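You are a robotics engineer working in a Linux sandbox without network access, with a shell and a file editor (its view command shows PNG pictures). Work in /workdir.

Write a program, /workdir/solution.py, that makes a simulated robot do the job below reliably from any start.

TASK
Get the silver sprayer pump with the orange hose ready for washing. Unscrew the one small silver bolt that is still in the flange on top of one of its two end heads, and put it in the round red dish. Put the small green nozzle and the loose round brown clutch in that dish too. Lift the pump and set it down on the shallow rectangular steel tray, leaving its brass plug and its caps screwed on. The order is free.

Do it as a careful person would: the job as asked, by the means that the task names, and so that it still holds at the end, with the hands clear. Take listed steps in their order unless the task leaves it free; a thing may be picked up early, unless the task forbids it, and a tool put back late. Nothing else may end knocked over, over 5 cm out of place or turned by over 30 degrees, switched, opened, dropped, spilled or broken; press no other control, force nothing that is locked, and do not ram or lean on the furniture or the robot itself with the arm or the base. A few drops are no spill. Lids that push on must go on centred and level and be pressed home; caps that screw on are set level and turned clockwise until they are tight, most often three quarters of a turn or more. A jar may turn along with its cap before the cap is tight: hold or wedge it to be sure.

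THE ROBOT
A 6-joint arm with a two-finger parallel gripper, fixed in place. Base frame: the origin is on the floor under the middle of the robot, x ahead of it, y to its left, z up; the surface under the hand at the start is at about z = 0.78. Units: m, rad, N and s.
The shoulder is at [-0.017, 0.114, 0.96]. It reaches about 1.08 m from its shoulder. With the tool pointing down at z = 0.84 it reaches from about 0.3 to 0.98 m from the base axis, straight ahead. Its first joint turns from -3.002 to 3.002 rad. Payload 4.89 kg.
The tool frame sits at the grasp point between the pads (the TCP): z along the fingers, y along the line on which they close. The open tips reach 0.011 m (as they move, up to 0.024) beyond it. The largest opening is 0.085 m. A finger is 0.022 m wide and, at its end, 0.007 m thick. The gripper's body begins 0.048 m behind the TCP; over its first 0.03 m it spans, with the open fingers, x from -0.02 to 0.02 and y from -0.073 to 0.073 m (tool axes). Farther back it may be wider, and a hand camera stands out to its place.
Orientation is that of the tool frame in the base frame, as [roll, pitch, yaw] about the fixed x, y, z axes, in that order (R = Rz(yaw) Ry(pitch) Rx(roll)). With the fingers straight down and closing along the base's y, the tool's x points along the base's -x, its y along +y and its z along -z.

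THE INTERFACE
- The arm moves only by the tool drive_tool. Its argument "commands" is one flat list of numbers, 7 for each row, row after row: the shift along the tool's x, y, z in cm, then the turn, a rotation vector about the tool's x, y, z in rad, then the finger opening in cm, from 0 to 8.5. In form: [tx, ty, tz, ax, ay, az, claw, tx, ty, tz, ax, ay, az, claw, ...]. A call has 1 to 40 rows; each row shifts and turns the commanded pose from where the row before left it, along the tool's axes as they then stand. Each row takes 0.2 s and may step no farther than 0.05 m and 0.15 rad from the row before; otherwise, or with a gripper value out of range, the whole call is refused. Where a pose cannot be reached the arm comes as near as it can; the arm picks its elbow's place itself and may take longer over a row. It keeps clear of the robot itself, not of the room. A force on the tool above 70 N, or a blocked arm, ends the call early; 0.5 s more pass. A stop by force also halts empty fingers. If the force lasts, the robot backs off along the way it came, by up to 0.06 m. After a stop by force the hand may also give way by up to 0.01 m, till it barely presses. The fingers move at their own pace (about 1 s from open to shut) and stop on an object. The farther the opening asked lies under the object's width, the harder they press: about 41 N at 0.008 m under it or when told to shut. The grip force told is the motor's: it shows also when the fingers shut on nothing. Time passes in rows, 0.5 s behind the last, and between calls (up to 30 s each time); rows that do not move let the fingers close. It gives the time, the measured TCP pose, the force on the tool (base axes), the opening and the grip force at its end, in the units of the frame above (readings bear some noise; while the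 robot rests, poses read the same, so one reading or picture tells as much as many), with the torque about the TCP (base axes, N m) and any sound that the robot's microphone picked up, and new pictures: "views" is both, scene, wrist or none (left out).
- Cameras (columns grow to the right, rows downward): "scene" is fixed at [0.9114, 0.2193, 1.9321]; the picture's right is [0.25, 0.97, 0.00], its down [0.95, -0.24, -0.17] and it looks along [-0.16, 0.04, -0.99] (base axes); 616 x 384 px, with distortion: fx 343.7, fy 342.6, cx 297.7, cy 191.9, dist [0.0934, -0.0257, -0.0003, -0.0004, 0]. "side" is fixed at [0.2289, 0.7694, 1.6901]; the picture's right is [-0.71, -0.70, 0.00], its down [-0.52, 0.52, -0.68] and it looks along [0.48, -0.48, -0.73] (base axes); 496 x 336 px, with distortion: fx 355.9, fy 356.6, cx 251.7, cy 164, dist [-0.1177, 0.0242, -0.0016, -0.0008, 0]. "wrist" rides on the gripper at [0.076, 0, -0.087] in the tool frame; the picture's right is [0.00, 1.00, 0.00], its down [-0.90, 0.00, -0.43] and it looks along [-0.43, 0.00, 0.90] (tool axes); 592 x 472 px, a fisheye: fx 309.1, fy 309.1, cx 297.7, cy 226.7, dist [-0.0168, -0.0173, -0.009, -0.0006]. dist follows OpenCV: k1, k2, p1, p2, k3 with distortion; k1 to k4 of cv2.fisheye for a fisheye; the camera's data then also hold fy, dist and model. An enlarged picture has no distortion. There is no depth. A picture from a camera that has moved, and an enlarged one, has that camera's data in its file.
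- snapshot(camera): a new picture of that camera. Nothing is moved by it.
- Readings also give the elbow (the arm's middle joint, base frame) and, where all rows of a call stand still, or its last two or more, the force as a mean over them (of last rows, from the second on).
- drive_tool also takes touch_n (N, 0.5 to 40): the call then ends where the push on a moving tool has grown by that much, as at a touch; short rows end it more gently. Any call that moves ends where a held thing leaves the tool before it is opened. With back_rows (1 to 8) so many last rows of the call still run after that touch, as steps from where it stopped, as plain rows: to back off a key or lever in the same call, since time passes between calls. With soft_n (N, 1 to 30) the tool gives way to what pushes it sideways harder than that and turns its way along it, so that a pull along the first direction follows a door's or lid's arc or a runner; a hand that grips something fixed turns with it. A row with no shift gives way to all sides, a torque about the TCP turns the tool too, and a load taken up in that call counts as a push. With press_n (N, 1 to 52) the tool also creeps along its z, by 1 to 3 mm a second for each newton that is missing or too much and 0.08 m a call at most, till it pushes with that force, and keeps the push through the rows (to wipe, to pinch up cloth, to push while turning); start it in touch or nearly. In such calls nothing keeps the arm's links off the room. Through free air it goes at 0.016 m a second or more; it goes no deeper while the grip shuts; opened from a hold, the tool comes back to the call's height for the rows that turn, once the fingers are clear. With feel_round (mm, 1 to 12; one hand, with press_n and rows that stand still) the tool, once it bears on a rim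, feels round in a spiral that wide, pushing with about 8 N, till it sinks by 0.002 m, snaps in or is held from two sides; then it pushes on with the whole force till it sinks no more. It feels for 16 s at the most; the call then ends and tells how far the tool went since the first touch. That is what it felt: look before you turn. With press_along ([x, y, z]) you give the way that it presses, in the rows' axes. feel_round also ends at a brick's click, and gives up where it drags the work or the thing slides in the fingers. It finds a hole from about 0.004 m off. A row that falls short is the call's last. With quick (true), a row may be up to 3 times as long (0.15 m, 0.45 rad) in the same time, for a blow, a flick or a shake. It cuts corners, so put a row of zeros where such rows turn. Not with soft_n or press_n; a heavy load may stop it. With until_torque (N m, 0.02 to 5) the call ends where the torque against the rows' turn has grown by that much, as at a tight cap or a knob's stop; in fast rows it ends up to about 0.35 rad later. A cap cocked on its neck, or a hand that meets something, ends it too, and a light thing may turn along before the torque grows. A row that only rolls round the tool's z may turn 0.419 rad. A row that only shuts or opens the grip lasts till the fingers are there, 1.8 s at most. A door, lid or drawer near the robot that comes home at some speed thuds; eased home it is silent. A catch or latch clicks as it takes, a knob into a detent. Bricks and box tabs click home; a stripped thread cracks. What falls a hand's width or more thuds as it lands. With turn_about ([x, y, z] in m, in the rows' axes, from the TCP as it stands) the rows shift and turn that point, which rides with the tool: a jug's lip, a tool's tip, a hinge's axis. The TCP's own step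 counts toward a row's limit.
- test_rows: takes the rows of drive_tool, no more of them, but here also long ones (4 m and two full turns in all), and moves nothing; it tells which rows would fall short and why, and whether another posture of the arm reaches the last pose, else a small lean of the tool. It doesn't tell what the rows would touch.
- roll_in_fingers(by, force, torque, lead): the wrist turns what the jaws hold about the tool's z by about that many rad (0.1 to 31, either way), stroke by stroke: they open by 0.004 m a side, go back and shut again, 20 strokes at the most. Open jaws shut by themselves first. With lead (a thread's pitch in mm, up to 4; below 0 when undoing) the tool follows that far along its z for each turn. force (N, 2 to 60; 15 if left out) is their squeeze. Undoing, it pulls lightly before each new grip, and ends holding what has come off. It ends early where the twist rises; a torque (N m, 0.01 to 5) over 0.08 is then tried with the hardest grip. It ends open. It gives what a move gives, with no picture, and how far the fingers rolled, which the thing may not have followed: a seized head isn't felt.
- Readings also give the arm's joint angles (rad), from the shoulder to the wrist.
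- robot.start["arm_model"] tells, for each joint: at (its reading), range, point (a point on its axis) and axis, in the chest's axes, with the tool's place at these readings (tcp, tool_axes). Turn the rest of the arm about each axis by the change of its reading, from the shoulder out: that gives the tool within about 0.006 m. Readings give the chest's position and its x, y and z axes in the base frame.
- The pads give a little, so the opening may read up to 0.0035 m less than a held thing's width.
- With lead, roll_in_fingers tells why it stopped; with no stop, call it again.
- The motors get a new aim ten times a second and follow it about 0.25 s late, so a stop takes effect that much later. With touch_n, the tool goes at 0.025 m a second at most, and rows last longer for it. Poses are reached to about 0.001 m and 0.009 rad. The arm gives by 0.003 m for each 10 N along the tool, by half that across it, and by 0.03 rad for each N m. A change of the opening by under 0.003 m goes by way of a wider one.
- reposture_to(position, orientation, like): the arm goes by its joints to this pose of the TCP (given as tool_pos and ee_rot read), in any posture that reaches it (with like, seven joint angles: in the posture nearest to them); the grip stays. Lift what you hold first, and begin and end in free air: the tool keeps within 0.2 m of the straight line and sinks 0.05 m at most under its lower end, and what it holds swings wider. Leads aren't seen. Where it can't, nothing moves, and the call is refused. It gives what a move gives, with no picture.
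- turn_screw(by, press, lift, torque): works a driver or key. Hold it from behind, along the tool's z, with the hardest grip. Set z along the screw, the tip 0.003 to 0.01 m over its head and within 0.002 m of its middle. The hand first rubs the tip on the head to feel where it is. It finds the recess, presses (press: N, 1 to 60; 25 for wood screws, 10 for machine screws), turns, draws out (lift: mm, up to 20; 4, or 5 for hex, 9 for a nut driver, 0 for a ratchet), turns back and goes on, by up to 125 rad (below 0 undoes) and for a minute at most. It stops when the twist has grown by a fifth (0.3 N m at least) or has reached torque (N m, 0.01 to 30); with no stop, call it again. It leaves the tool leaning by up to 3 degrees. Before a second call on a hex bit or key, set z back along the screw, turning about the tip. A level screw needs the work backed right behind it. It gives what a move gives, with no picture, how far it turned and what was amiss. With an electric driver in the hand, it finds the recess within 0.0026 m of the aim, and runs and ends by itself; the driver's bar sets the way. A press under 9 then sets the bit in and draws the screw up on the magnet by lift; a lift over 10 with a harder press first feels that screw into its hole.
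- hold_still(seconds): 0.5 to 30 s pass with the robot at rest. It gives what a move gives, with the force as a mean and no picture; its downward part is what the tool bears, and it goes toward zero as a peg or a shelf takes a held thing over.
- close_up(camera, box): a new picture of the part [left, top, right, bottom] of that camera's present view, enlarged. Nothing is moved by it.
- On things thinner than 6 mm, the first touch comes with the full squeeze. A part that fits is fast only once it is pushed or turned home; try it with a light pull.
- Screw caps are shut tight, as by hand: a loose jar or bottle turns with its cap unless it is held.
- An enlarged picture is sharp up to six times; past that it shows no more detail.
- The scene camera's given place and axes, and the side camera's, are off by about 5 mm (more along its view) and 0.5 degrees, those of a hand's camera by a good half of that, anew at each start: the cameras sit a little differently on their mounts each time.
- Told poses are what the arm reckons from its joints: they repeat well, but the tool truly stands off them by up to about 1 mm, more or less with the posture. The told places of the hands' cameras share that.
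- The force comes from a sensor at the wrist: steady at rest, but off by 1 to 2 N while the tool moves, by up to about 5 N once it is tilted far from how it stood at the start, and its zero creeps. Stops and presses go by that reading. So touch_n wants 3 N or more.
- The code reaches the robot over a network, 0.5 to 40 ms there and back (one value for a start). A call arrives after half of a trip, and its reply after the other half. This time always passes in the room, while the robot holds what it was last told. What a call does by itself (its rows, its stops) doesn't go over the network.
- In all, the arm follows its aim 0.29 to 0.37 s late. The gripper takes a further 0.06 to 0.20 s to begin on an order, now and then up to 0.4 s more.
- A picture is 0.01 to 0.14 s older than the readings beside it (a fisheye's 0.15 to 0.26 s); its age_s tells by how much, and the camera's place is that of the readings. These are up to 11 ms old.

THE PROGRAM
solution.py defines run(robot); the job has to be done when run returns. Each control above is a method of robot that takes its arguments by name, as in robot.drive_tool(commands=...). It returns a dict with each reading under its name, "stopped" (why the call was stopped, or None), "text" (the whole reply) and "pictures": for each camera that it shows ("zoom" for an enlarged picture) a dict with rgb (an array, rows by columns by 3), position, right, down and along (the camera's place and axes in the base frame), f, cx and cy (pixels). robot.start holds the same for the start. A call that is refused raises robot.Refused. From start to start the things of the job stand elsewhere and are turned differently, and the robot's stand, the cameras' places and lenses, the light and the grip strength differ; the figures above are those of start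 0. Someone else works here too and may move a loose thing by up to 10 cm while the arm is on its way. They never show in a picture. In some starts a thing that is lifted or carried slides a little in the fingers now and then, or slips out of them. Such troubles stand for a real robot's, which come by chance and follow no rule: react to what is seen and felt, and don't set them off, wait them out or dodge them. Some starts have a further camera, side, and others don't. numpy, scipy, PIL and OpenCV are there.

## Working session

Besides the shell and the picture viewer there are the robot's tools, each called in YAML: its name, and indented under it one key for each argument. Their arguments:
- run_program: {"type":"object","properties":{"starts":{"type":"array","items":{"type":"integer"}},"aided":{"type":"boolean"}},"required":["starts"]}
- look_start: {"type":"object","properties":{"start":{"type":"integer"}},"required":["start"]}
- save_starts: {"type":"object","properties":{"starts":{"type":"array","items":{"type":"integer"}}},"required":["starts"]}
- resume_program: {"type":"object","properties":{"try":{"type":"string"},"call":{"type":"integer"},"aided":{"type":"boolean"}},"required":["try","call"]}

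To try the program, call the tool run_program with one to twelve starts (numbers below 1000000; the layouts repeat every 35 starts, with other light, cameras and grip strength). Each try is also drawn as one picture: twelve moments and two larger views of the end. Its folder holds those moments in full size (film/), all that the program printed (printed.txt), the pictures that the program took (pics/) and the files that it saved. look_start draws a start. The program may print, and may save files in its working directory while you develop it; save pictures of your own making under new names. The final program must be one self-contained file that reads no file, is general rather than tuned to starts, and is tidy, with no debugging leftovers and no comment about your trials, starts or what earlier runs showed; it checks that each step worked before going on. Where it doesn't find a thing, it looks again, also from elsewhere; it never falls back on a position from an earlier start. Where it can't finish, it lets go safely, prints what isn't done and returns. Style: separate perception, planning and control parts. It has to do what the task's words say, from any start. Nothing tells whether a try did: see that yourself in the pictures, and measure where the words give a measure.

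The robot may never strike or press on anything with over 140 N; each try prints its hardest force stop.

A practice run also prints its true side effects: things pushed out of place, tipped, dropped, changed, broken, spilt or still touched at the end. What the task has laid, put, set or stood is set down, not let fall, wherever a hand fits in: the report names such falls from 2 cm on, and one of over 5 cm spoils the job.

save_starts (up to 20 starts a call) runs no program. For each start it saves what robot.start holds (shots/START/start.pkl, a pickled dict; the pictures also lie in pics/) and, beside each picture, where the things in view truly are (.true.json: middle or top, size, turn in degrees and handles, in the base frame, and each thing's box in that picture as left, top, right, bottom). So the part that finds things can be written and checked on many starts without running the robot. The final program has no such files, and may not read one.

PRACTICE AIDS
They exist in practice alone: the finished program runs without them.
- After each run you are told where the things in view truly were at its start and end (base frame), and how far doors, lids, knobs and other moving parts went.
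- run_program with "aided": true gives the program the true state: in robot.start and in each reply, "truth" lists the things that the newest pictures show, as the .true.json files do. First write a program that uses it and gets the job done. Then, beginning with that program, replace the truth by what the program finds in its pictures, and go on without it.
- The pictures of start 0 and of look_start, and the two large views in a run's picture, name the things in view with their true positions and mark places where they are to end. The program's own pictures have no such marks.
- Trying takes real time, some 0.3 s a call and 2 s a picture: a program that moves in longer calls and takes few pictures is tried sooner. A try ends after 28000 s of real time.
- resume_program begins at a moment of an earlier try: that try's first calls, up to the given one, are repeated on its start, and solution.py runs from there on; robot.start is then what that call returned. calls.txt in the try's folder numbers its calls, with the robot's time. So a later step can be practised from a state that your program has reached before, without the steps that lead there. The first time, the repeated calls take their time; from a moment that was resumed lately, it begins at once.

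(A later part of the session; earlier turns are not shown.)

resume_program:
  try: "041_start68"
  call: 318
  aided: true

```text
start 68: the program ran to its end; ended at 2019 s after 766 calls; force stops 0; side effects: spanner was pushed out of place; picture: runs/045_start68/film.png
truly, at the start (base frame, m): green nozzle middle [0.644, 0.36, 0.784], turned -158.0 degrees; red tank lid middle [1.041, 0.023, 0.794], turned 133.0 degrees; sprayer pump middle [0.769, 0.475, 0.825], turned -82.0 degrees; steel parts tray middle [0.45, 0.23, 0.791], turned -90.0 degrees; loose clutch middle [0.646, 0.321, 0.785], turned -90.0 degrees; long T-spanner middle [0.702, -0.014, 0.796], turned 16.0 degrees; small screwdriver middle [0.595, 0.049, 0.786], turned 162.0 degrees; 4.5 mm T-handle hex key middle [0.666, -0.032, 0.785], turned -80.0 degrees; 3 mm T-handle hex key middle [0.714, -0.048, 0.787], turned -117.0 degrees; blue rag middle [0.72, 0.067, 0.793]; green screwdriver middle [0.755, -0.314, 0.941], turned -58.0 degrees; cleaning brush middle [0.806, -0.294, 0.94], turned 122.0 degrees; 4 mm T-handle hex key middle [0.794, -0.009, 0.785], turned -86.0 degrees; steel pin middle [0.8, 0.034, 0.789], turned -172.0 degrees; yellow screwdriver middle [0.888, -0.24, 0.943], turned -59.0 degrees; 19 mm plug spanner middle [0.834, -0.258, 0.945], turned -59.0 degrees
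truly, at the end (base frame, m): green nozzle middle [1.063, 0.02, 0.788], turned 143.0 degrees; red tank lid middle [1.041, 0.023, 0.794], turned 133.0 degrees; right head's rear bolt hole middle [0.571, 0.287, 0.851], turned 0.0 degrees; sprayer pump middle [0.45, 0.23, 0.827], turned 0.0 degrees; steel parts tray middle [0.45, 0.23, 0.791], turned -90.0 degrees; loose clutch middle [1.011, 0.023, 0.795], turned -147.0 degrees; 10 mm spanner middle [0.754, 0.255, 0.783], turned 79.0 degrees; grease cup middle [0.544, 0.222, 0.835], turned 180.0 degrees; blue rag middle [0.72, 0.067, 0.793]; 4 mm T-handle hex key middle [0.794, -0.009, 0.785], turned -86.0 degrees; steel pin middle [0.8, 0.034, 0.789], turned -172.0 degrees; drain plug middle [0.45, 0.284, 0.866], turned 0.0 degrees; 3 mm T-handle hex key middle [0.822, -0.03, 0.787], turned -98.0 degrees; small screwdriver middle [0.595, 0.049, 0.786], turned 162.0 degrees; chain sprocket middle [0.81, 0.519, 0.782], turned -90.0 degrees; primer bulb middle [1.07, 0.3, 0.873], slid to -0.0 (shut 0.0, open 0.006)
truly, parts that move: clutch drum turns from 0 (shut) to 360 (open) degrees: -0.1 at the start, -0.1 to -0.1 on the way, -0.1 at the end; clutch rotor turns from 0 (shut) to 360 (open) degrees: -0 at the start, -0 to -0 on the way, 0 at the end; primer bulb slides from 0 (shut) to 6 (open) mm: -0 at the start, -0 to -0 on the way, -0 at the end; starter handle slides from 0 (shut) to 450 (open) mm: -0 at the start, -0 to -0 on the way, -0 at the end
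 -> ([0.727, 0.333, 0.783], -92.0, 0) 0.66
(-0.35, 5, False, 1.35, True) [932 l77: 97] [816 l0: 174] -> ([0.727, 0.255, 0.782], 88.0, 179) -0.03
the spanner's jaw is not seen in the hand 909.0 -0.0 -> ([0.728, 0.255, 0.782], 88.0, 179) -0.07
the spanner's jaw is not seen in the hand 909.0 0.0 -> ([0.729, 0.255, 0.782], 88.0, 179) -0.06
the spanner's jaw is not seen in the hand 909.0 -0.0 -> ([0.73, 0.255, 0.782], 89.0, 179) -0.04
 LOST 847.0 -0.0 -> ([0.731, 0.33, 0.782], -91.0, 179) 0.10
(-0.35, 5, False, 1.35, False) [932 l77: 82] [816 l-0: 6] -> ([0.727, 0.255, 0.783], 88.0, 0) 0.49
the spanner's jaw is not seen in the hand 910.0 -0.0 -> ([0.728, 0.254, 0.783], 88.0, 0) 0.44
 LOST 908.0 0.0 -> ([0.73, 0.254, 0.783], 93.0, 0) 0.31
the spanner's jaw is not seen in the hand 909.0 -0.0 -> ([0.731, 0.254, 0.783], 93.0, 0) 0.44
the spanner's jaw is not seen in the hand 909.0 0.0 -> ([0.731, 0.254, 0.783], 92.0, 0) 0.51
the spanner's jaw is not seen in the hand 910.0 -0.0 -> ([0.732, 0.255, 0.783], 92.0, 0) 0.45
 LOST 909.0 -0.0 -> ([0.734, 0.255, 0.783], 92.0, 0) 0.50
 LOST 909.0 -0.0 -> ([0.729, 0.254, 0.783], 92.0, 0) 0.44
 LOST 894.0 -0.0 -> ([0.733, 0.255, 0.783], 82.0, 0) 0.44
the spanner's jaw is not seen in the hand 909.0 -0.0 -> ([0.734, 0.255, 0.783], 83.0, 0) 0.48
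the spanner's jaw is not seen in the hand 909.0 -0.0 -> ([0.735, 0.255, 0.783], 83.0, 0) 0.44
the spanner's jaw is not seen in the hand 909.0 0.0 -> ([0.736, 0.255, 0.783], 83.0, 0) 0.45
the spanner's jaw is not seen in the hand 909.0 0.0 -> ([0.736, 0.255, 0.783], 83.0, 0) 0.44
the spanner's jaw is not seen in the hand 909.0 0.0 -> ([0.737, 0.255, 0.783], 84.0, 0) 0.50
the spanner's jaw is not seen in the hand 909.0 -0.0 -> ([0.737, 0.255, 0.783], 84.0, 0) 0.44
 LOST 909.0 0.0 -> ([0.738, 0.256, 0.783], 85.0, 0) 0.46
 LOST 909.0 -0.0 -> ([0.739, 0.256, 0.783], 86.0, 0) 0.46
the spanner's jaw is not seen in the hand 909.0 -0.0 -> ([0.739, 0.256, 0.783], 86.0, 0) 0.46
the spanner's jaw is not seen in the hand 909.0 0.0 -> ([0.74, 0.256, 0.783], 86.0, 0) 0.52
the spanner's jaw is not seen in the hand 909.0 0.0 -> ([0.74, 0.256, 0.783], 87.0, 0) 0.50
 LOST 883.0 -0.0 -> ([0.741, 0.256, 0.783], 87.0, 0) 0.45
 LOST 906.0 -0.0 -> ([0.744, 0.255, 0.783], 87.0, 0) 0.43
the spanner's jaw is not seen in the hand 909.0 -0.0 -> ([0.745, 0.255, 0.783], 88.0, 0) 0.44
 LOST 909.0 0.0 -> ([0.75, 0.255, 0.783], 82.0, 0) 0.45
 LOST 899.0 -0.0
```

```bash
cd /workdir && wc -l src/* && cat src/p5_job.py
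```

```text
  138 src/p1_geometry.py
  307 src/p2_perception.py
  151 src/p2_scout.py
  113 src/p2_shapes.py
  312 src/p3_planning.py
  226 src/p4_control.py
  345 src/p5_job.py
 1592 total


# ======================================================================================
# The job
# ======================================================================================

TRIES = 6
SWEEP = 0.75


class Job:
    """The steps of the job. Each checks its own result and may be begun afresh after trouble."""

    def __init__(self, robot):
        self.arm = Arm(robot)
        self.scout = Scout(robot, self.arm)
        self.hand = Hand(self.arm, self.scout)
        self.under_way = self.floor_before = None
        self.in_dish = []
        self.bolt_on_pump = PORTS[0]
        self.hole = None
        self.spanner_laid = True
        self.pump_offset = PUMP_OFFSET
        self.spanner_home = self.pump_home = self.tray_home = None

    def attempt(self, what, step):
        """Whether a step gets done within a few tries."""
        for _ in range(TRIES):
            try:
                step()
                return True
            except Trouble as trouble:
                print(f"While trying to {what}: {trouble}.")
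                self.hand.let_go()
        return False

    def look_pump_over(self):
        pump, bolt = self.scout.study_flanges()
        self.bolt_on_pump = pump.own(bolt.pos)

    # ---- Into the dish ----

    def put_in_dish(self, part):
        dish, floor = self.scout.dish()
        if self.under_way is not part:
            self.under_way, self.floor_before = part, floor
        if not self.has_arrived(part, dish, floor):
            hang = self.fetch(part, dish)
            self.lay_in_dish(part, dish, floor, hang)
            dish, floor = self.scout.dish()
            if not self.has_arrived(part, dish, floor):
                raise Trouble(f"the {part.shape.name} is not seen in the dish")
        self.in_dish.append((self.scout.known[part.shape.name].pos - dish.pos, part.radius))

    def has_arrived(self, part, dish, floor):
        """Whether a part was last seen in the dish, or left the fingers by it and shows as a change there."""
        last = self.scout.known.get(part.shape.name)
        if last is None or last.score > 0:
            return last and apart(last.pos, dish.pos) < 0.07
        return apart(last.pos, dish.pos) < 0.11 and area_changed(self.floor_before, floor) > part.patch

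    def fetch(self, part, dish):
        """Gets a part into the hand. Returns how far it reaches below the grasp point."""
        if part is not LOOSE_BOLT:
            self.hand.take(part, *self.scout.find(part.shape))
            return fingertip(part.width)
        pump, bolt = self.scout.study_flanges()
        if bolt.score > 0:
            self.take_bolt_out(pump, bolt, dish)
            return fingertip(part.width) + BOLT_LENGTH
        if self.hole is None:
            raise Trouble("no bolt is seen in the flanges")
        elsewhere = [(self.hole, 10 * MM), (dish.pos + DISH_RIM * UP, 76 * MM)]
        self.hand.take(part, *self.scout.find_fallen(part.shape, elsewhere))
        return fingertip(part.width)

    def lay_in_dish(self, part, dish, floor, hang):
        for _ in range(3):
            laid = np.reshape([(*(dish.pos + spot)[:2], radius, BENCH + 0.02) for spot, radius in self.in_dish], (-1, 4))
            release = plan_release(part, dish, floor, laid)
            above = release.moved((OVER_RIMS - OVER_SCREWS + hang - fingertip(part.width)) * UP)
            self.hand.carry_to_dish(above, dish, hang)
            seen = locate(self.scout.look(), DISH, dish, SHOVE)
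            if apart(seen.pos, dish.pos) < 10 * MM:
                self.hand.ease(release)
                return self.hand.release()
            dish, floor = seen, None
        raise Trouble("the dish is not under the hand")

    # ---- The bolt ----

    def take_bolt_out(self, pump, bolt, dish):
        top = self.touch_bolt(bolt)
        bolt = bolt.at(max(BENCH, top - fingertip(0) - BOLT_TOP))
        loosened_earlier = self.hole is not None
        if not loosened_earlier and not self.loosen_by_hand(bolt, top):
            self.loosen_with_spanner(pump, bolt, top)
        self.scout.memorise(bolt.pos, dish.pos)
        self.hole, self.scout.known[FALLEN_BOLT.name] = bolt.pos + BOLT_TOP * UP, Place(bolt.pos)
        self.unscrew(bolt, top)

    def touch_bolt(self, bolt):
        """The height of the tool at which the shut fingers touch the bolt's top."""
        above = on_bolt(bolt, 0, BENCH + BOLT_TOP + fingertip(0) + 12 * MM).moved(3 * MM * heading(bolt.angle))
        self.arm.travel(above, 0.0)
        touched = self.arm.feel(above.moved(-16.5 * MM * UP), force=3, speed=CREEP)
        top = self.arm.pose.pos[2]
        self.arm.move(above, speed=SLOW)
        if not touched or top < above.pos[2] - 15 * MM:
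            raise Trouble("the bolt's head is not felt")
        return top

    def straddle(self, bolt, turn, top):
        """Lowers the open fingers round the bolt's head. Returns their height."""
        pose = on_bolt(bolt, turn, top - 4.6 * MM)
        self.arm.travel(pose.moved(12 * MM * UP), OFF_THE_HEAD)
        if self.arm.feel(pose, speed=CREEP) and self.arm.pose.pos[2] > pose.pos[2] + 1.5 * MM:
            raise Trouble("the fingers do not get round the bolt's head")
        self.arm.move(pose, speed=GENTLE, settle=1)
        return pose.pos[2]

    def loosen_by_hand(self, bolt, top):
        """Whether the bolt follows the fingers through the first part of a turn, where it is tight."""
        flats, gained = self.scout.look_at_flats(bolt), 0.0
        while gained < SIXTH / 2:
            start = square_on(bolt, flats, -0.7)
            turn = min(0.7, 0.7 - start)
            height = self.straddle(bolt, start, top)
            self.arm.drive(stroke(bolt, height, start, start, start + turn), turn_about=list(PIVOT))
            self.arm.grip(OFF_THE_HEAD)
            before, flats = flats, self.scout.look_at_flats(bolt)
            followed = wrap(flats - before - turn / 2, SIXTH) + turn / 2
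            if followed < 0.35 * turn:
                return False
            gained += followed
        return True

    def unscrew(self, bolt, top):
        """Turns the bolt a sixth at a time, until a light pull brings it away. The hand gives way
        to sideways strain, which would bind the bolt in its hole."""
        arm = self.arm
        turn = start = square_on(bolt, self.scout.look_at_flats(bolt), -SIXTH / 2)
        height = self.straddle(bolt, start, top)
        rest = arm.force
        for _ in range(int(6 * BOLT_LENGTH / PITCH)):
            rows = stroke(bolt, height, turn, start, SIXTH / 2)
            height += PITCH * (SIXTH / 2 - start) / (2 * np.pi)
            turn, start = SIXTH / 2, -SIXTH / 2
            held = on_bolt(bolt, turn, height)
            arm.drive(rows + [(held.moved(2 * MM * UP), 0.0)] * 5, turn_about=list(PIVOT))
            if not 8 * MM < arm.width < 13 * MM:
                raise Trouble("the fingers have lost the bolt's head")
            strain = arm.force - rest
            if strain[2] > -2.2 and not arm.feel(held.moved(BOLT_LENGTH * UP), force=3, speed=CREEP):
                self.hand.part = LOOSE_BOLT
                return self.hand.relax()
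            arm.move(held, speed=SLOW, settle=1)
            bolt = replace(bolt, pos=bolt.pos + 0.04 * MM * strain.clip(-4, 4) * (1, 1, 0))
        raise Trouble("the bolt does not come out")

    # ---- The spanner, for a bolt that is too tight for the fingers ----

    def loosen_with_spanner(self, pump, bolt, top):
        flats = self.scout.flats(bolt)
        spanner, held_at = self.lift_spanner()
        for _ in range(3):
            self.pull_spanner(spanner, held_at, at_height(bolt.pos, top - 3.4 * MM), spanner_line(pump, bolt, flats, SWEEP))
            spanner, held_at = self.spanner_in_hand(spanner, held_at)
            before, flats = flats, self.scout.flats(bolt)
            if abs(wrap(flats - before, SIXTH)) > 0.15:
                return self.lay_spanner_back(spanner, held_at)
        self.lay_spanner_back(spanner, held_at)
        raise Trouble("the spanner has not turned the bolt")

    def lift_spanner(self):
        spanner = self.hand.take(LOOSE_SPANNER, *self.scout.find(SPANNER))
        self.spanner_home, self.spanner_laid, grasp = self.spanner_home or spanner, False, self.arm.aim
        clear = grasp.moved(4 * MM * UP + drawing_out(spanner, self.hand.obstacles(LOOSE_SPANNER)))
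        self.hand.carry(grasp.moved(4 * MM * UP), speed=GENTLE)
        self.hand.carry(clear, clear.at(OVER_PUMP + fingertip(0)))
        return self.spanner_in_hand(spanner, grasp)

    def spanner_in_hand(self, spanner, held_at):
        """The spanner's place as seen in the hand, and the hand's pose."""
        seen = self.scout.measure(self.scout.look(), JAW, spanner.carried(held_at, self.arm.pose), 12 * MM)
        if seen.score < JAW.sure:
            raise Trouble("the spanner's jaw is not seen in the hand")
        return seen, self.arm.pose

    def pull_spanner(self, spanner, held_at, centre, line):
        """Pushes the jaw onto the head along a line, turns it and draws it off."""
        arm, jaw = self.arm, (spanner.pos - held_at.pos) * (1, 1, 0) @ held_at.rotation
        seated = Pose.placing(jaw, centre, natural(line + held_at.yaw - spanner.angle, centre))
        ready = seated.moved(-20 * MM * heading(line))
        self.hand.carry(arm.aim.at(OVER_PUMP + fingertip(0)), ready.at(OVER_PUMP + fingertip(0)), ready)
        arm.grip(0.0)
        arm.settle_on(ready)
        sweep, push = 0.0, max(1.0, 3.3 - arm.force @ heading(line))
        for wiggle in (0, 0, 1, -1, 1.5, -1.5, 0.5, -0.5, 1, -1):
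            left = (seated.pos - arm.pose.pos) @ heading(line)
            if left < 2.5 * MM:
                sweep = SWEEP
                break
            aside = seated.moved(wiggle * MM * heading(line + np.pi / 2) - left * heading(line))
            arm.drive([(arm.aim.toward(aside, row / 5), 0.0) for row in range(1, 6)],
                      press_n=float(push), press_along=list(heading(line) @ seated.rotation))
        pivot = (centre - arm.pose.pos) * (1, 1, 0) @ arm.aim.rotation
        turns = sweep * np.array([*np.linspace(0, 1, 16), 1, 0.93])
        arm.drive([(Pose.placing(pivot, centre, seated.yaw + turn), 0.0) for turn in turns])
        self.hand.carry(arm.aim.moved(-25 * MM * heading(line + turns[-1])), speed=SLOW)
        self.hand.relax()

    def lay_spanner_back(self, spanner, held_at):
        hand, home = self.hand, self.spanner_home
        back = spanner.carrying(held_at, home).at(BENCH + fingertip(0) + 5 * MM)
        back = replace(back, yaw=natural(back.yaw, back.pos))
        clear = back.moved(drawing_out(home, hand.obstacles(LOOSE_SPANNER)))
        hand.carry(self.arm.aim.at(OVER_PUMP + fingertip(0)), clear.at(OVER_PUMP + fingertip(0)), clear)
        hand.ease(back, SLOW)
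        hand.ease(self.arm.aim.moved(-7 * MM * UP), CREEP)
        hand.release()
        self.scout.known[SPANNER.name], self.spanner_laid = home, True

    def turn_spanner_over(self, view, spanner):
        """Turns the spanner end over end, over the place where it belongs."""
        arm, hand, home = self.arm, self.hand, self.spanner_home
        spanner = hand.take(SPANNER_RING, view, spanner)
        self.spanner_laid, grasp = False, arm.aim
        site = Place(home.point((-0.1, 0, 0)), home.angle + np.pi).at(BENCH)
        upright, *over = plan_turning_over((spanner.point(RING) - grasp.pos) @ grasp.rotation, site)
        hand.carry(grasp.moved(4 * MM * UP), speed=GENTLE)
        hand.carry(grasp.moved(0.03 * UP), speed=SLOW)
        hand.carry(grasp.moved(0.15 * UP))
        hand.carry(upright.moved(15 * MM * UP))
        if RELAX: arm.grip(arm.width - 2 * MM)
        if not hand.ease(upright.moved(-8 * MM * UP), CREEP):
            raise Trouble("the spanner's jaw does not meet the bench")
        rise = (arm.aim.pos[2] - upright.pos[2]) * UP
        hand.carry(*(pose.moved(rise * share) for pose, share in zip(over, np.linspace(1, 0, len(over)))), speed=SLOW)
        hand.ease(arm.aim.moved(-15 * MM * UP), CREEP)
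        hand.release()
        self.scout.known[SPANNER.name] = Place(arm.aim.pos - RING[0] * heading(site.angle), site.angle).at(BENCH)

    def tidy_spanner(self):
        """Makes sure that a borrowed spanner has been laid down where it was found."""
        if not self.spanner_laid or self.spanner_astray():
            self.lay_spanner_back(*self.lift_spanner())
            if self.spanner_astray():
                raise Trouble("the spanner is out of its place")

    def spanner_astray(self):
        return self.spanner_home and out_of_place(self.scout.find(SPANNER)[1], self.spanner_home)

    # ---- The pump ----

    def set_pump_in_tray(self):
        """Moves the pump until it is seen standing level in the tray."""
        corrections = 0
        for count in range(2 * TRIES):
            views, pump = self.scout.size_up_pump()
            self.pump_home = self.pump_home or pump
            if self.tray_home is None or apart(pump.pos, self.tray_home.pos) > 0.22:
                self.bring_pump(views[0], pump, wary=count == 0)
                corrections = 0
            elif stands_in_tray(pump, self.setting(pump, self.tray_home)):
                return
            else:
                self.right_pump(views, pump, trusting=corrections < 3)
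                corrections += 1
        raise Trouble("the pump does not stand on the floor of the tray")

    def setting(self, pump, tray):
        """The pump's place in the tray, with the bolt's end toward the open bench."""
        return plan_setting(pump, tray, self.bolt_on_pump, self.pump_offset)

    def bring_pump(self, view, pump, wary):
        """Carries the pump to the tray. When wary, it turns back unless the tray is seen to be still there."""
        tray = self.tidy_tray()
        pump, grasp = self.lift_pump(view, pump)
        self.hand.steer(*(pump.carrying(grasp, place) for place in plan_approach(pump, self.setting(pump, tray))))
        gone = wary and locate(self.scout.look(), TRAY_RIM, tray, 5 * MM, 0.05).score < 0.6 * TRAY_RIM.sure
        (self.take_pump_home if gone else self.lower_pump)(pump, grasp, tray)

    def right_pump(self, views, pump, trusting):
        """Moves a pump that stands beside the tray or on its rim, aiming a little away from the end that
        is propped up. Where it hides the rim that it rests on, the tray may be trusted to be unmoved."""
        tray = self.scout.known[TRAY.name]
        seen = locate(views, TRAY_RIM, tray, SHOVE, 0.6)
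        if seen.score >= TRAY_RIM.sure:
            tray, usable = seen, not out_of_place(seen, self.tray_home, np.pi)
        else:
            usable = trusting and propped_up(pump)
        lifted = self.lift_pump(views[0], pump)
        if apart(pump.pos, self.setting(pump, tray).pos) < 15 * MM:
            self.pump_offset -= np.clip(0.06 * pump.lean, -1.2 * MM, 2.4 * MM)
        (self.lower_pump if usable else self.take_pump_home)(*lifted, tray)

    def tidy_tray(self):
        """The place of the empty tray, which is first drawn back if the pump has shoved it."""
        view, tray = self.scout.find(TRAY)
        if self.tray_home and out_of_place(tray, self.tray_home, np.pi):
            tray = self.hand.take(EMPTY_TRAY, view, tray)
            self.hand.steer(tray.carrying(self.arm.aim, self.tray_home, np.pi))
            self.hand.release()
            tray = self.scout.find(TRAY)[1]
            if out_of_place(tray, self.tray_home, np.pi):
                raise Trouble("the tray is out of its place")
        return tray

    def lift_pump(self, view, pump):
        """Lifts the pump and levels it. Returns where it stood and where the hand gripped it."""
        pump, grasp = self.hand.take_pump(view, pump), self.arm.pose
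        self.hand.carry(grasp.moved(12 * MM * UP), speed=GENTLE)
        self.hand.steer(pump.carrying(grasp, Place(at_height(pump.pos, PUMP_LIFTED), pump.angle)))
        return pump, grasp

    def take_pump_home(self, pump, grasp, tray):
        """Puts the pump back where it first stood, so that the tray can be seen whole."""
        way = plan_approach(self.pump_home, self.setting(self.pump_home, tray))
        self.hand.steer(*(pump.carrying(grasp, place) for place in reversed(way)))
        self.hand.let_go()

    def lower_pump(self, pump, grasp, tray):
        self.tray_home = self.tray_home or tray
        self.hand.steer(pump.carrying(grasp, self.setting(pump, tray).at(PUMP_LIFTED)))
        self.hand.let_go()


def run(robot):
    job = Job(robot)
    job.attempt("look the pump over", job.look_pump_over)
    steps = {
        "put the clutch in the dish": lambda: job.put_in_dish(LOOSE_CLUTCH),
        "put the nozzle in the dish": lambda: job.put_in_dish(LOOSE_NOZZLE),
        "set the pump in the tray": job.set_pump_in_tray,
        "unscrew the bolt and put it in the dish": lambda: job.put_in_dish(LOOSE_BOLT),
        "put the spanner back": job.tidy_spanner,
        "leave the pump standing in the tray": job.set_pump_in_tray,
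    }
    # What fell too close to the pump can be reached once the pump has gone, so there are two rounds.
    for _ in range(2):
        steps = {what: step for what, step in steps.items() if not job.attempt(what, step)}
    job.hand.let_go()
    for what in steps:
        print(f"Not done: {what}.")
```

```bash
cd /workdir && cat src/p4_control.py
```

```text
# ======================================================================================
# Control
# ======================================================================================

ROW_TIME = 0.2
HOVER = 0.06
FAST, STEADY, SLOW, GENTLE, CREEP = 0.18, 0.09, 0.025, 0.01, 0.004


class Arm:
    """Drives the tool along straight lines and keeps track of the commanded pose."""

    def __init__(self, robot):
        self.robot = robot
        self.reading = robot.start
        self.opening = min(self.width, WIDEST)
        self.take_stock()

    def take_stock(self):
        self.aim, self.aim_axes = self.pose, self.axes

    @property
    def axes(self):
        return Rotation.from_euler("xyz", self.reading["ee_rot"]).as_matrix()

    @property
    def pose(self):
        """The measured pose. The last joint tells which way round the yaw has been reached."""
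        joints = self.reading["joint angles"]
        return Pose(np.array(self.reading["tool_pos"]), *angles_of(self.axes @ POINTING_DOWN, joints[0] - joints[-1]))

    @property
    def width(self):
        return self.reading["grip_width"]

    @property
    def force(self):
        return np.array(self.reading["wrist_force"])

    def drive(self, path, **options):
        """Runs through (pose, opening) pairs, one a row. Returns whether a touch ended it."""
        pivot = options.get("turn_about", (0, 0, 0))
        for first in range(0, len(path), 40):
            commands = []
            for pose, self.opening in path[first:first + 40]:
                back = self.aim_axes.T
                commands += [*(100 * back @ (pose.point(pivot) - self.aim.point(pivot))),
                             *Rotation.from_matrix(back @ pose.rotation).as_rotvec(), 100 * self.opening]
                self.aim, self.aim_axes = pose, pose.rotation
            try:
                self.reading = self.robot.drive_tool(commands=[round(float(c), 7) for c in commands], **options)
            except self.robot.Refused as refusal:
                self.take_stock()
                raise Trouble(f"a move was refused ({refusal})")
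            stopped = self.reading["stopped"]
            if not stopped and "press_n" not in options and np.linalg.norm(self.pose.pos - self.aim.pos) > 0.02:
                stopped = "it fell short"
            if stopped or "press_n" in options:
                self.take_stock()
            if stopped and "left the tool" in stopped:
                raise Slipped
            if stopped and "touch_n" in options and "blocked" not in stopped:
                return True
            if stopped:
                raise Trouble(f"the arm was held up ({stopped})")
        return False

    def move(self, *poses, speed=FAST, spin=0.55, opening=None, settle=0, **options):
        opening = self.opening if opening is None else opening
        path, start = [], self.aim
        for end in map(pulled_in, poses):
            time = max(np.linalg.norm(end.pos - start.pos) / speed,
                       np.linalg.norm([end.yaw - start.yaw, end.lean - start.lean, end.roll - start.roll]) / spin)
            rows = int(np.ceil(time / ROW_TIME - 1e-6))
            path += [(pulled_in(start.toward(end, (row + 1) / rows)), opening) for row in range(rows)]
            start = end
        return self.drive(path + [(start, opening)] * (settle or not path), **options)

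    def settle_on(self, pose, within=0.4 * MM):
        """Takes out what is left between the measured pose and this one."""
        pose = pulled_in(pose)
        for _ in range(2):
            twist = Rotation.from_matrix(self.axes.T @ pose.rotation).magnitude()
            if np.linalg.norm(self.pose.pos - pose.pos) > within or twist > 0.012:
                self.take_stock()
                self.move(pose, speed=SLOW, settle=1)

    def travel(self, pose, opening=None):
        """Goes up, across above everything, and down to a pose."""
        height = max(TRAVEL, min(self.aim.pos[2], pose.pos[2]))
        over = [self.aim.at(max(height, self.aim.pos[2])), pose.at(max(height, pose.pos[2]))]
        near = apart(self.aim.pos, pose.pos) < 0.015 and abs(self.aim.yaw - pose.yaw) < 0.2
        self.move(*([] if near else over), pose, opening=opening, settle=2)
        self.settle_on(pose, within=1.5 * MM)

    def feel(self, pose, force=3.5, speed=GENTLE):
        """Moves toward a pose and stops at a touch. Returns whether there was one."""
        return self.move(pose, speed=speed, touch_n=force)

    def grip(self, opening):
        self.drive([(self.aim, opening)] * 3)


class Hand:
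    """Takes things, carries them and lets them go, checking its grip as it does."""

    def __init__(self, arm, scout):
        self.arm, self.scout = arm, scout
        self.part = None

    def obstacles(self, part):
        pump = self.scout.known.get(PUMP.name)
        return pump_columns(pump) if pump and part is not WHOLE_PUMP else NOTHING

    def take(self, part, view, place):
        """Grips a thing as low down as the fingers go. Returns where it lay."""
        arm, name = self.arm, part.shape.name
        dish = self.scout.known.get(DISH.name)
        grasp = plan_grasp(part, place, view, np.vstack([self.obstacles(part), dish_column(dish) if dish else NOTHING]))
        arm.travel(grasp.moved(HOVER * UP), part.opening)
        seen = self.scout.measure(self.scout.look(), part.shape, place)
        if seen.score < 0.7 * part.shape.sure:
            raise Trouble(f"the {name} is no longer where it was")
        if part is LOOSE_BOLT:
            seen = place  # its height is unknown, so this slanted view cannot tell its place
        closing = (fingertip(part.width) - fingertip(part.opening)) * np.cos(grasp.lean)
        ground = place.carrying(grasp, seen, np.pi).moved(-closing * UP)
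        arm.move(ground.moved(HOVER * UP), speed=SLOW)
        if not arm.feel(ground.moved(6 * MM * UP), speed=SLOW):
            arm.feel(ground.moved(-4 * MM * UP), speed=1.5 * CREEP)
        if arm.pose.pos[2] > ground.pos[2] + part.leeway:
            raise Trouble(f"the fingers met something beside the {name}")
        arm.move(ground.at(arm.pose.pos[2] + closing + 0.3 * MM), speed=GENTLE, settle=1)
        self.close_on(part)
        return seen

    def take_pump(self, view, pump):
        """Grips the crank case square on, in the corner between the gear case and the cylinders, where
        the fingers get deepest and nearest to the centre of weight. Returns where the pump stood."""
        arm, level = self.arm, Place(pump.pos, pump.angle)
        grasp = plan_grasp(WHOLE_PUMP, level, view, NOTHING)
        arm.travel(level.carrying(grasp.moved(HOVER * UP), pump), WIDEST)
        seen = fit_in_space([self.scout.look()], PUMP, pump, 2 * MM, 0.015, 0.8 * MM)
        if seen.score < TILTED_PUMP.sure:
            raise Trouble("the pump is no longer where it was")
        grasp, (ahead, _, up) = level.carrying(grasp, seen), seen.rotation.T
        arm.move(grasp.moved(HOVER * up), speed=SLOW)
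        if arm.feel(grasp.moved(6 * MM * up), force=6, speed=SLOW):
            raise Trouble("the fingers do not get round the pump")
        arm.feel(arm.aim.moved(-10 * MM * ahead), force=3, speed=CREEP)
        arm.move(arm.aim.moved(0.5 * MM * ahead), settle=1)
        arm.feel(arm.aim.moved(-14 * MM * up), speed=1.5 * CREEP)
        arm.move(arm.aim.moved(2.6 * MM * up), settle=1)
        self.close_on(WHOLE_PUMP)
        return seen

    def close_on(self, part):
        self.arm.grip(0.0)
        if not part.fits(self.arm.width):
            raise Trouble(f"the fingers have missed the {part.shape.name}")
        self.part = part
        self.relax()

    def relax(self):
        """Eases the grip on a small thing, which would be flung if it slipped from a hard squeeze."""
        self.check()
        if self.part.gently:
            self.arm.grip(self.arm.width - 2 * MM)

    @property
    def holding(self):
        return self.part and self.part.fits(self.arm.width) and self.arm.reading["finger_force"] > 1.0

    def check(self):
        if not self.holding:
            raise Slipped

    def carry(self, *poses, speed=STEADY):
        self.arm.move(*poses, speed=speed, settle=2)
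        self.check()

    def ease(self, pose, speed=GENTLE):
        """Carries toward a pose and stops at a touch. Returns whether there was one."""
        touched = self.arm.feel(pose, 3 + self.part.weight / 2, speed)
        self.check()
        return touched

    def steer(self, *poses):
        """Carries something so heavy that it would shove aside whatever it met. A single jolt
        may come from the load itself, so only a repeated stop counts."""
        for pose in poses:
            for _ in range(3):
                stopped = self.arm.move(pose, speed=SLOW, spin=0.25, touch_n=10)
                self.check()
                if not stopped:
                    break
            else:
                raise Trouble(f"the {self.part.shape.name} has met something on its way")
        self.carry()

    def carry_to_dish(self, end, dish, hang):
        start = self.arm.aim
        route = plan_route(start, end, dish, self.part, hang, self.obstacles(self.part))
        self.carry(start.at(max(route[0].pos[2], start.pos[2])), *route)

    def release(self):
        """Opens the fingers just enough, notes where the thing is, and draws them out."""
        arm = self.arm
        if self.part:
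            self.scout.known[self.part.shape.name] = Place(arm.pose.point((0, 0, 0.02))).at(BENCH)
        self.part = None
        arm.grip(min(max(arm.width + 8 * MM, arm.opening), WIDEST))
        arm.move(arm.aim.moved(0.03 * UP), speed=SLOW)

    def let_go(self):
        """Sets down whatever is still held, and goes up."""
        arm = self.arm
        with suppress(Trouble):
            if self.holding:
                self.ease(arm.aim.at(BENCH), SLOW)
        with suppress(Trouble):
            self.release()
        with suppress(Trouble):
            arm.move(arm.aim.at(max(TRAVEL, arm.aim.pos[2])))
```

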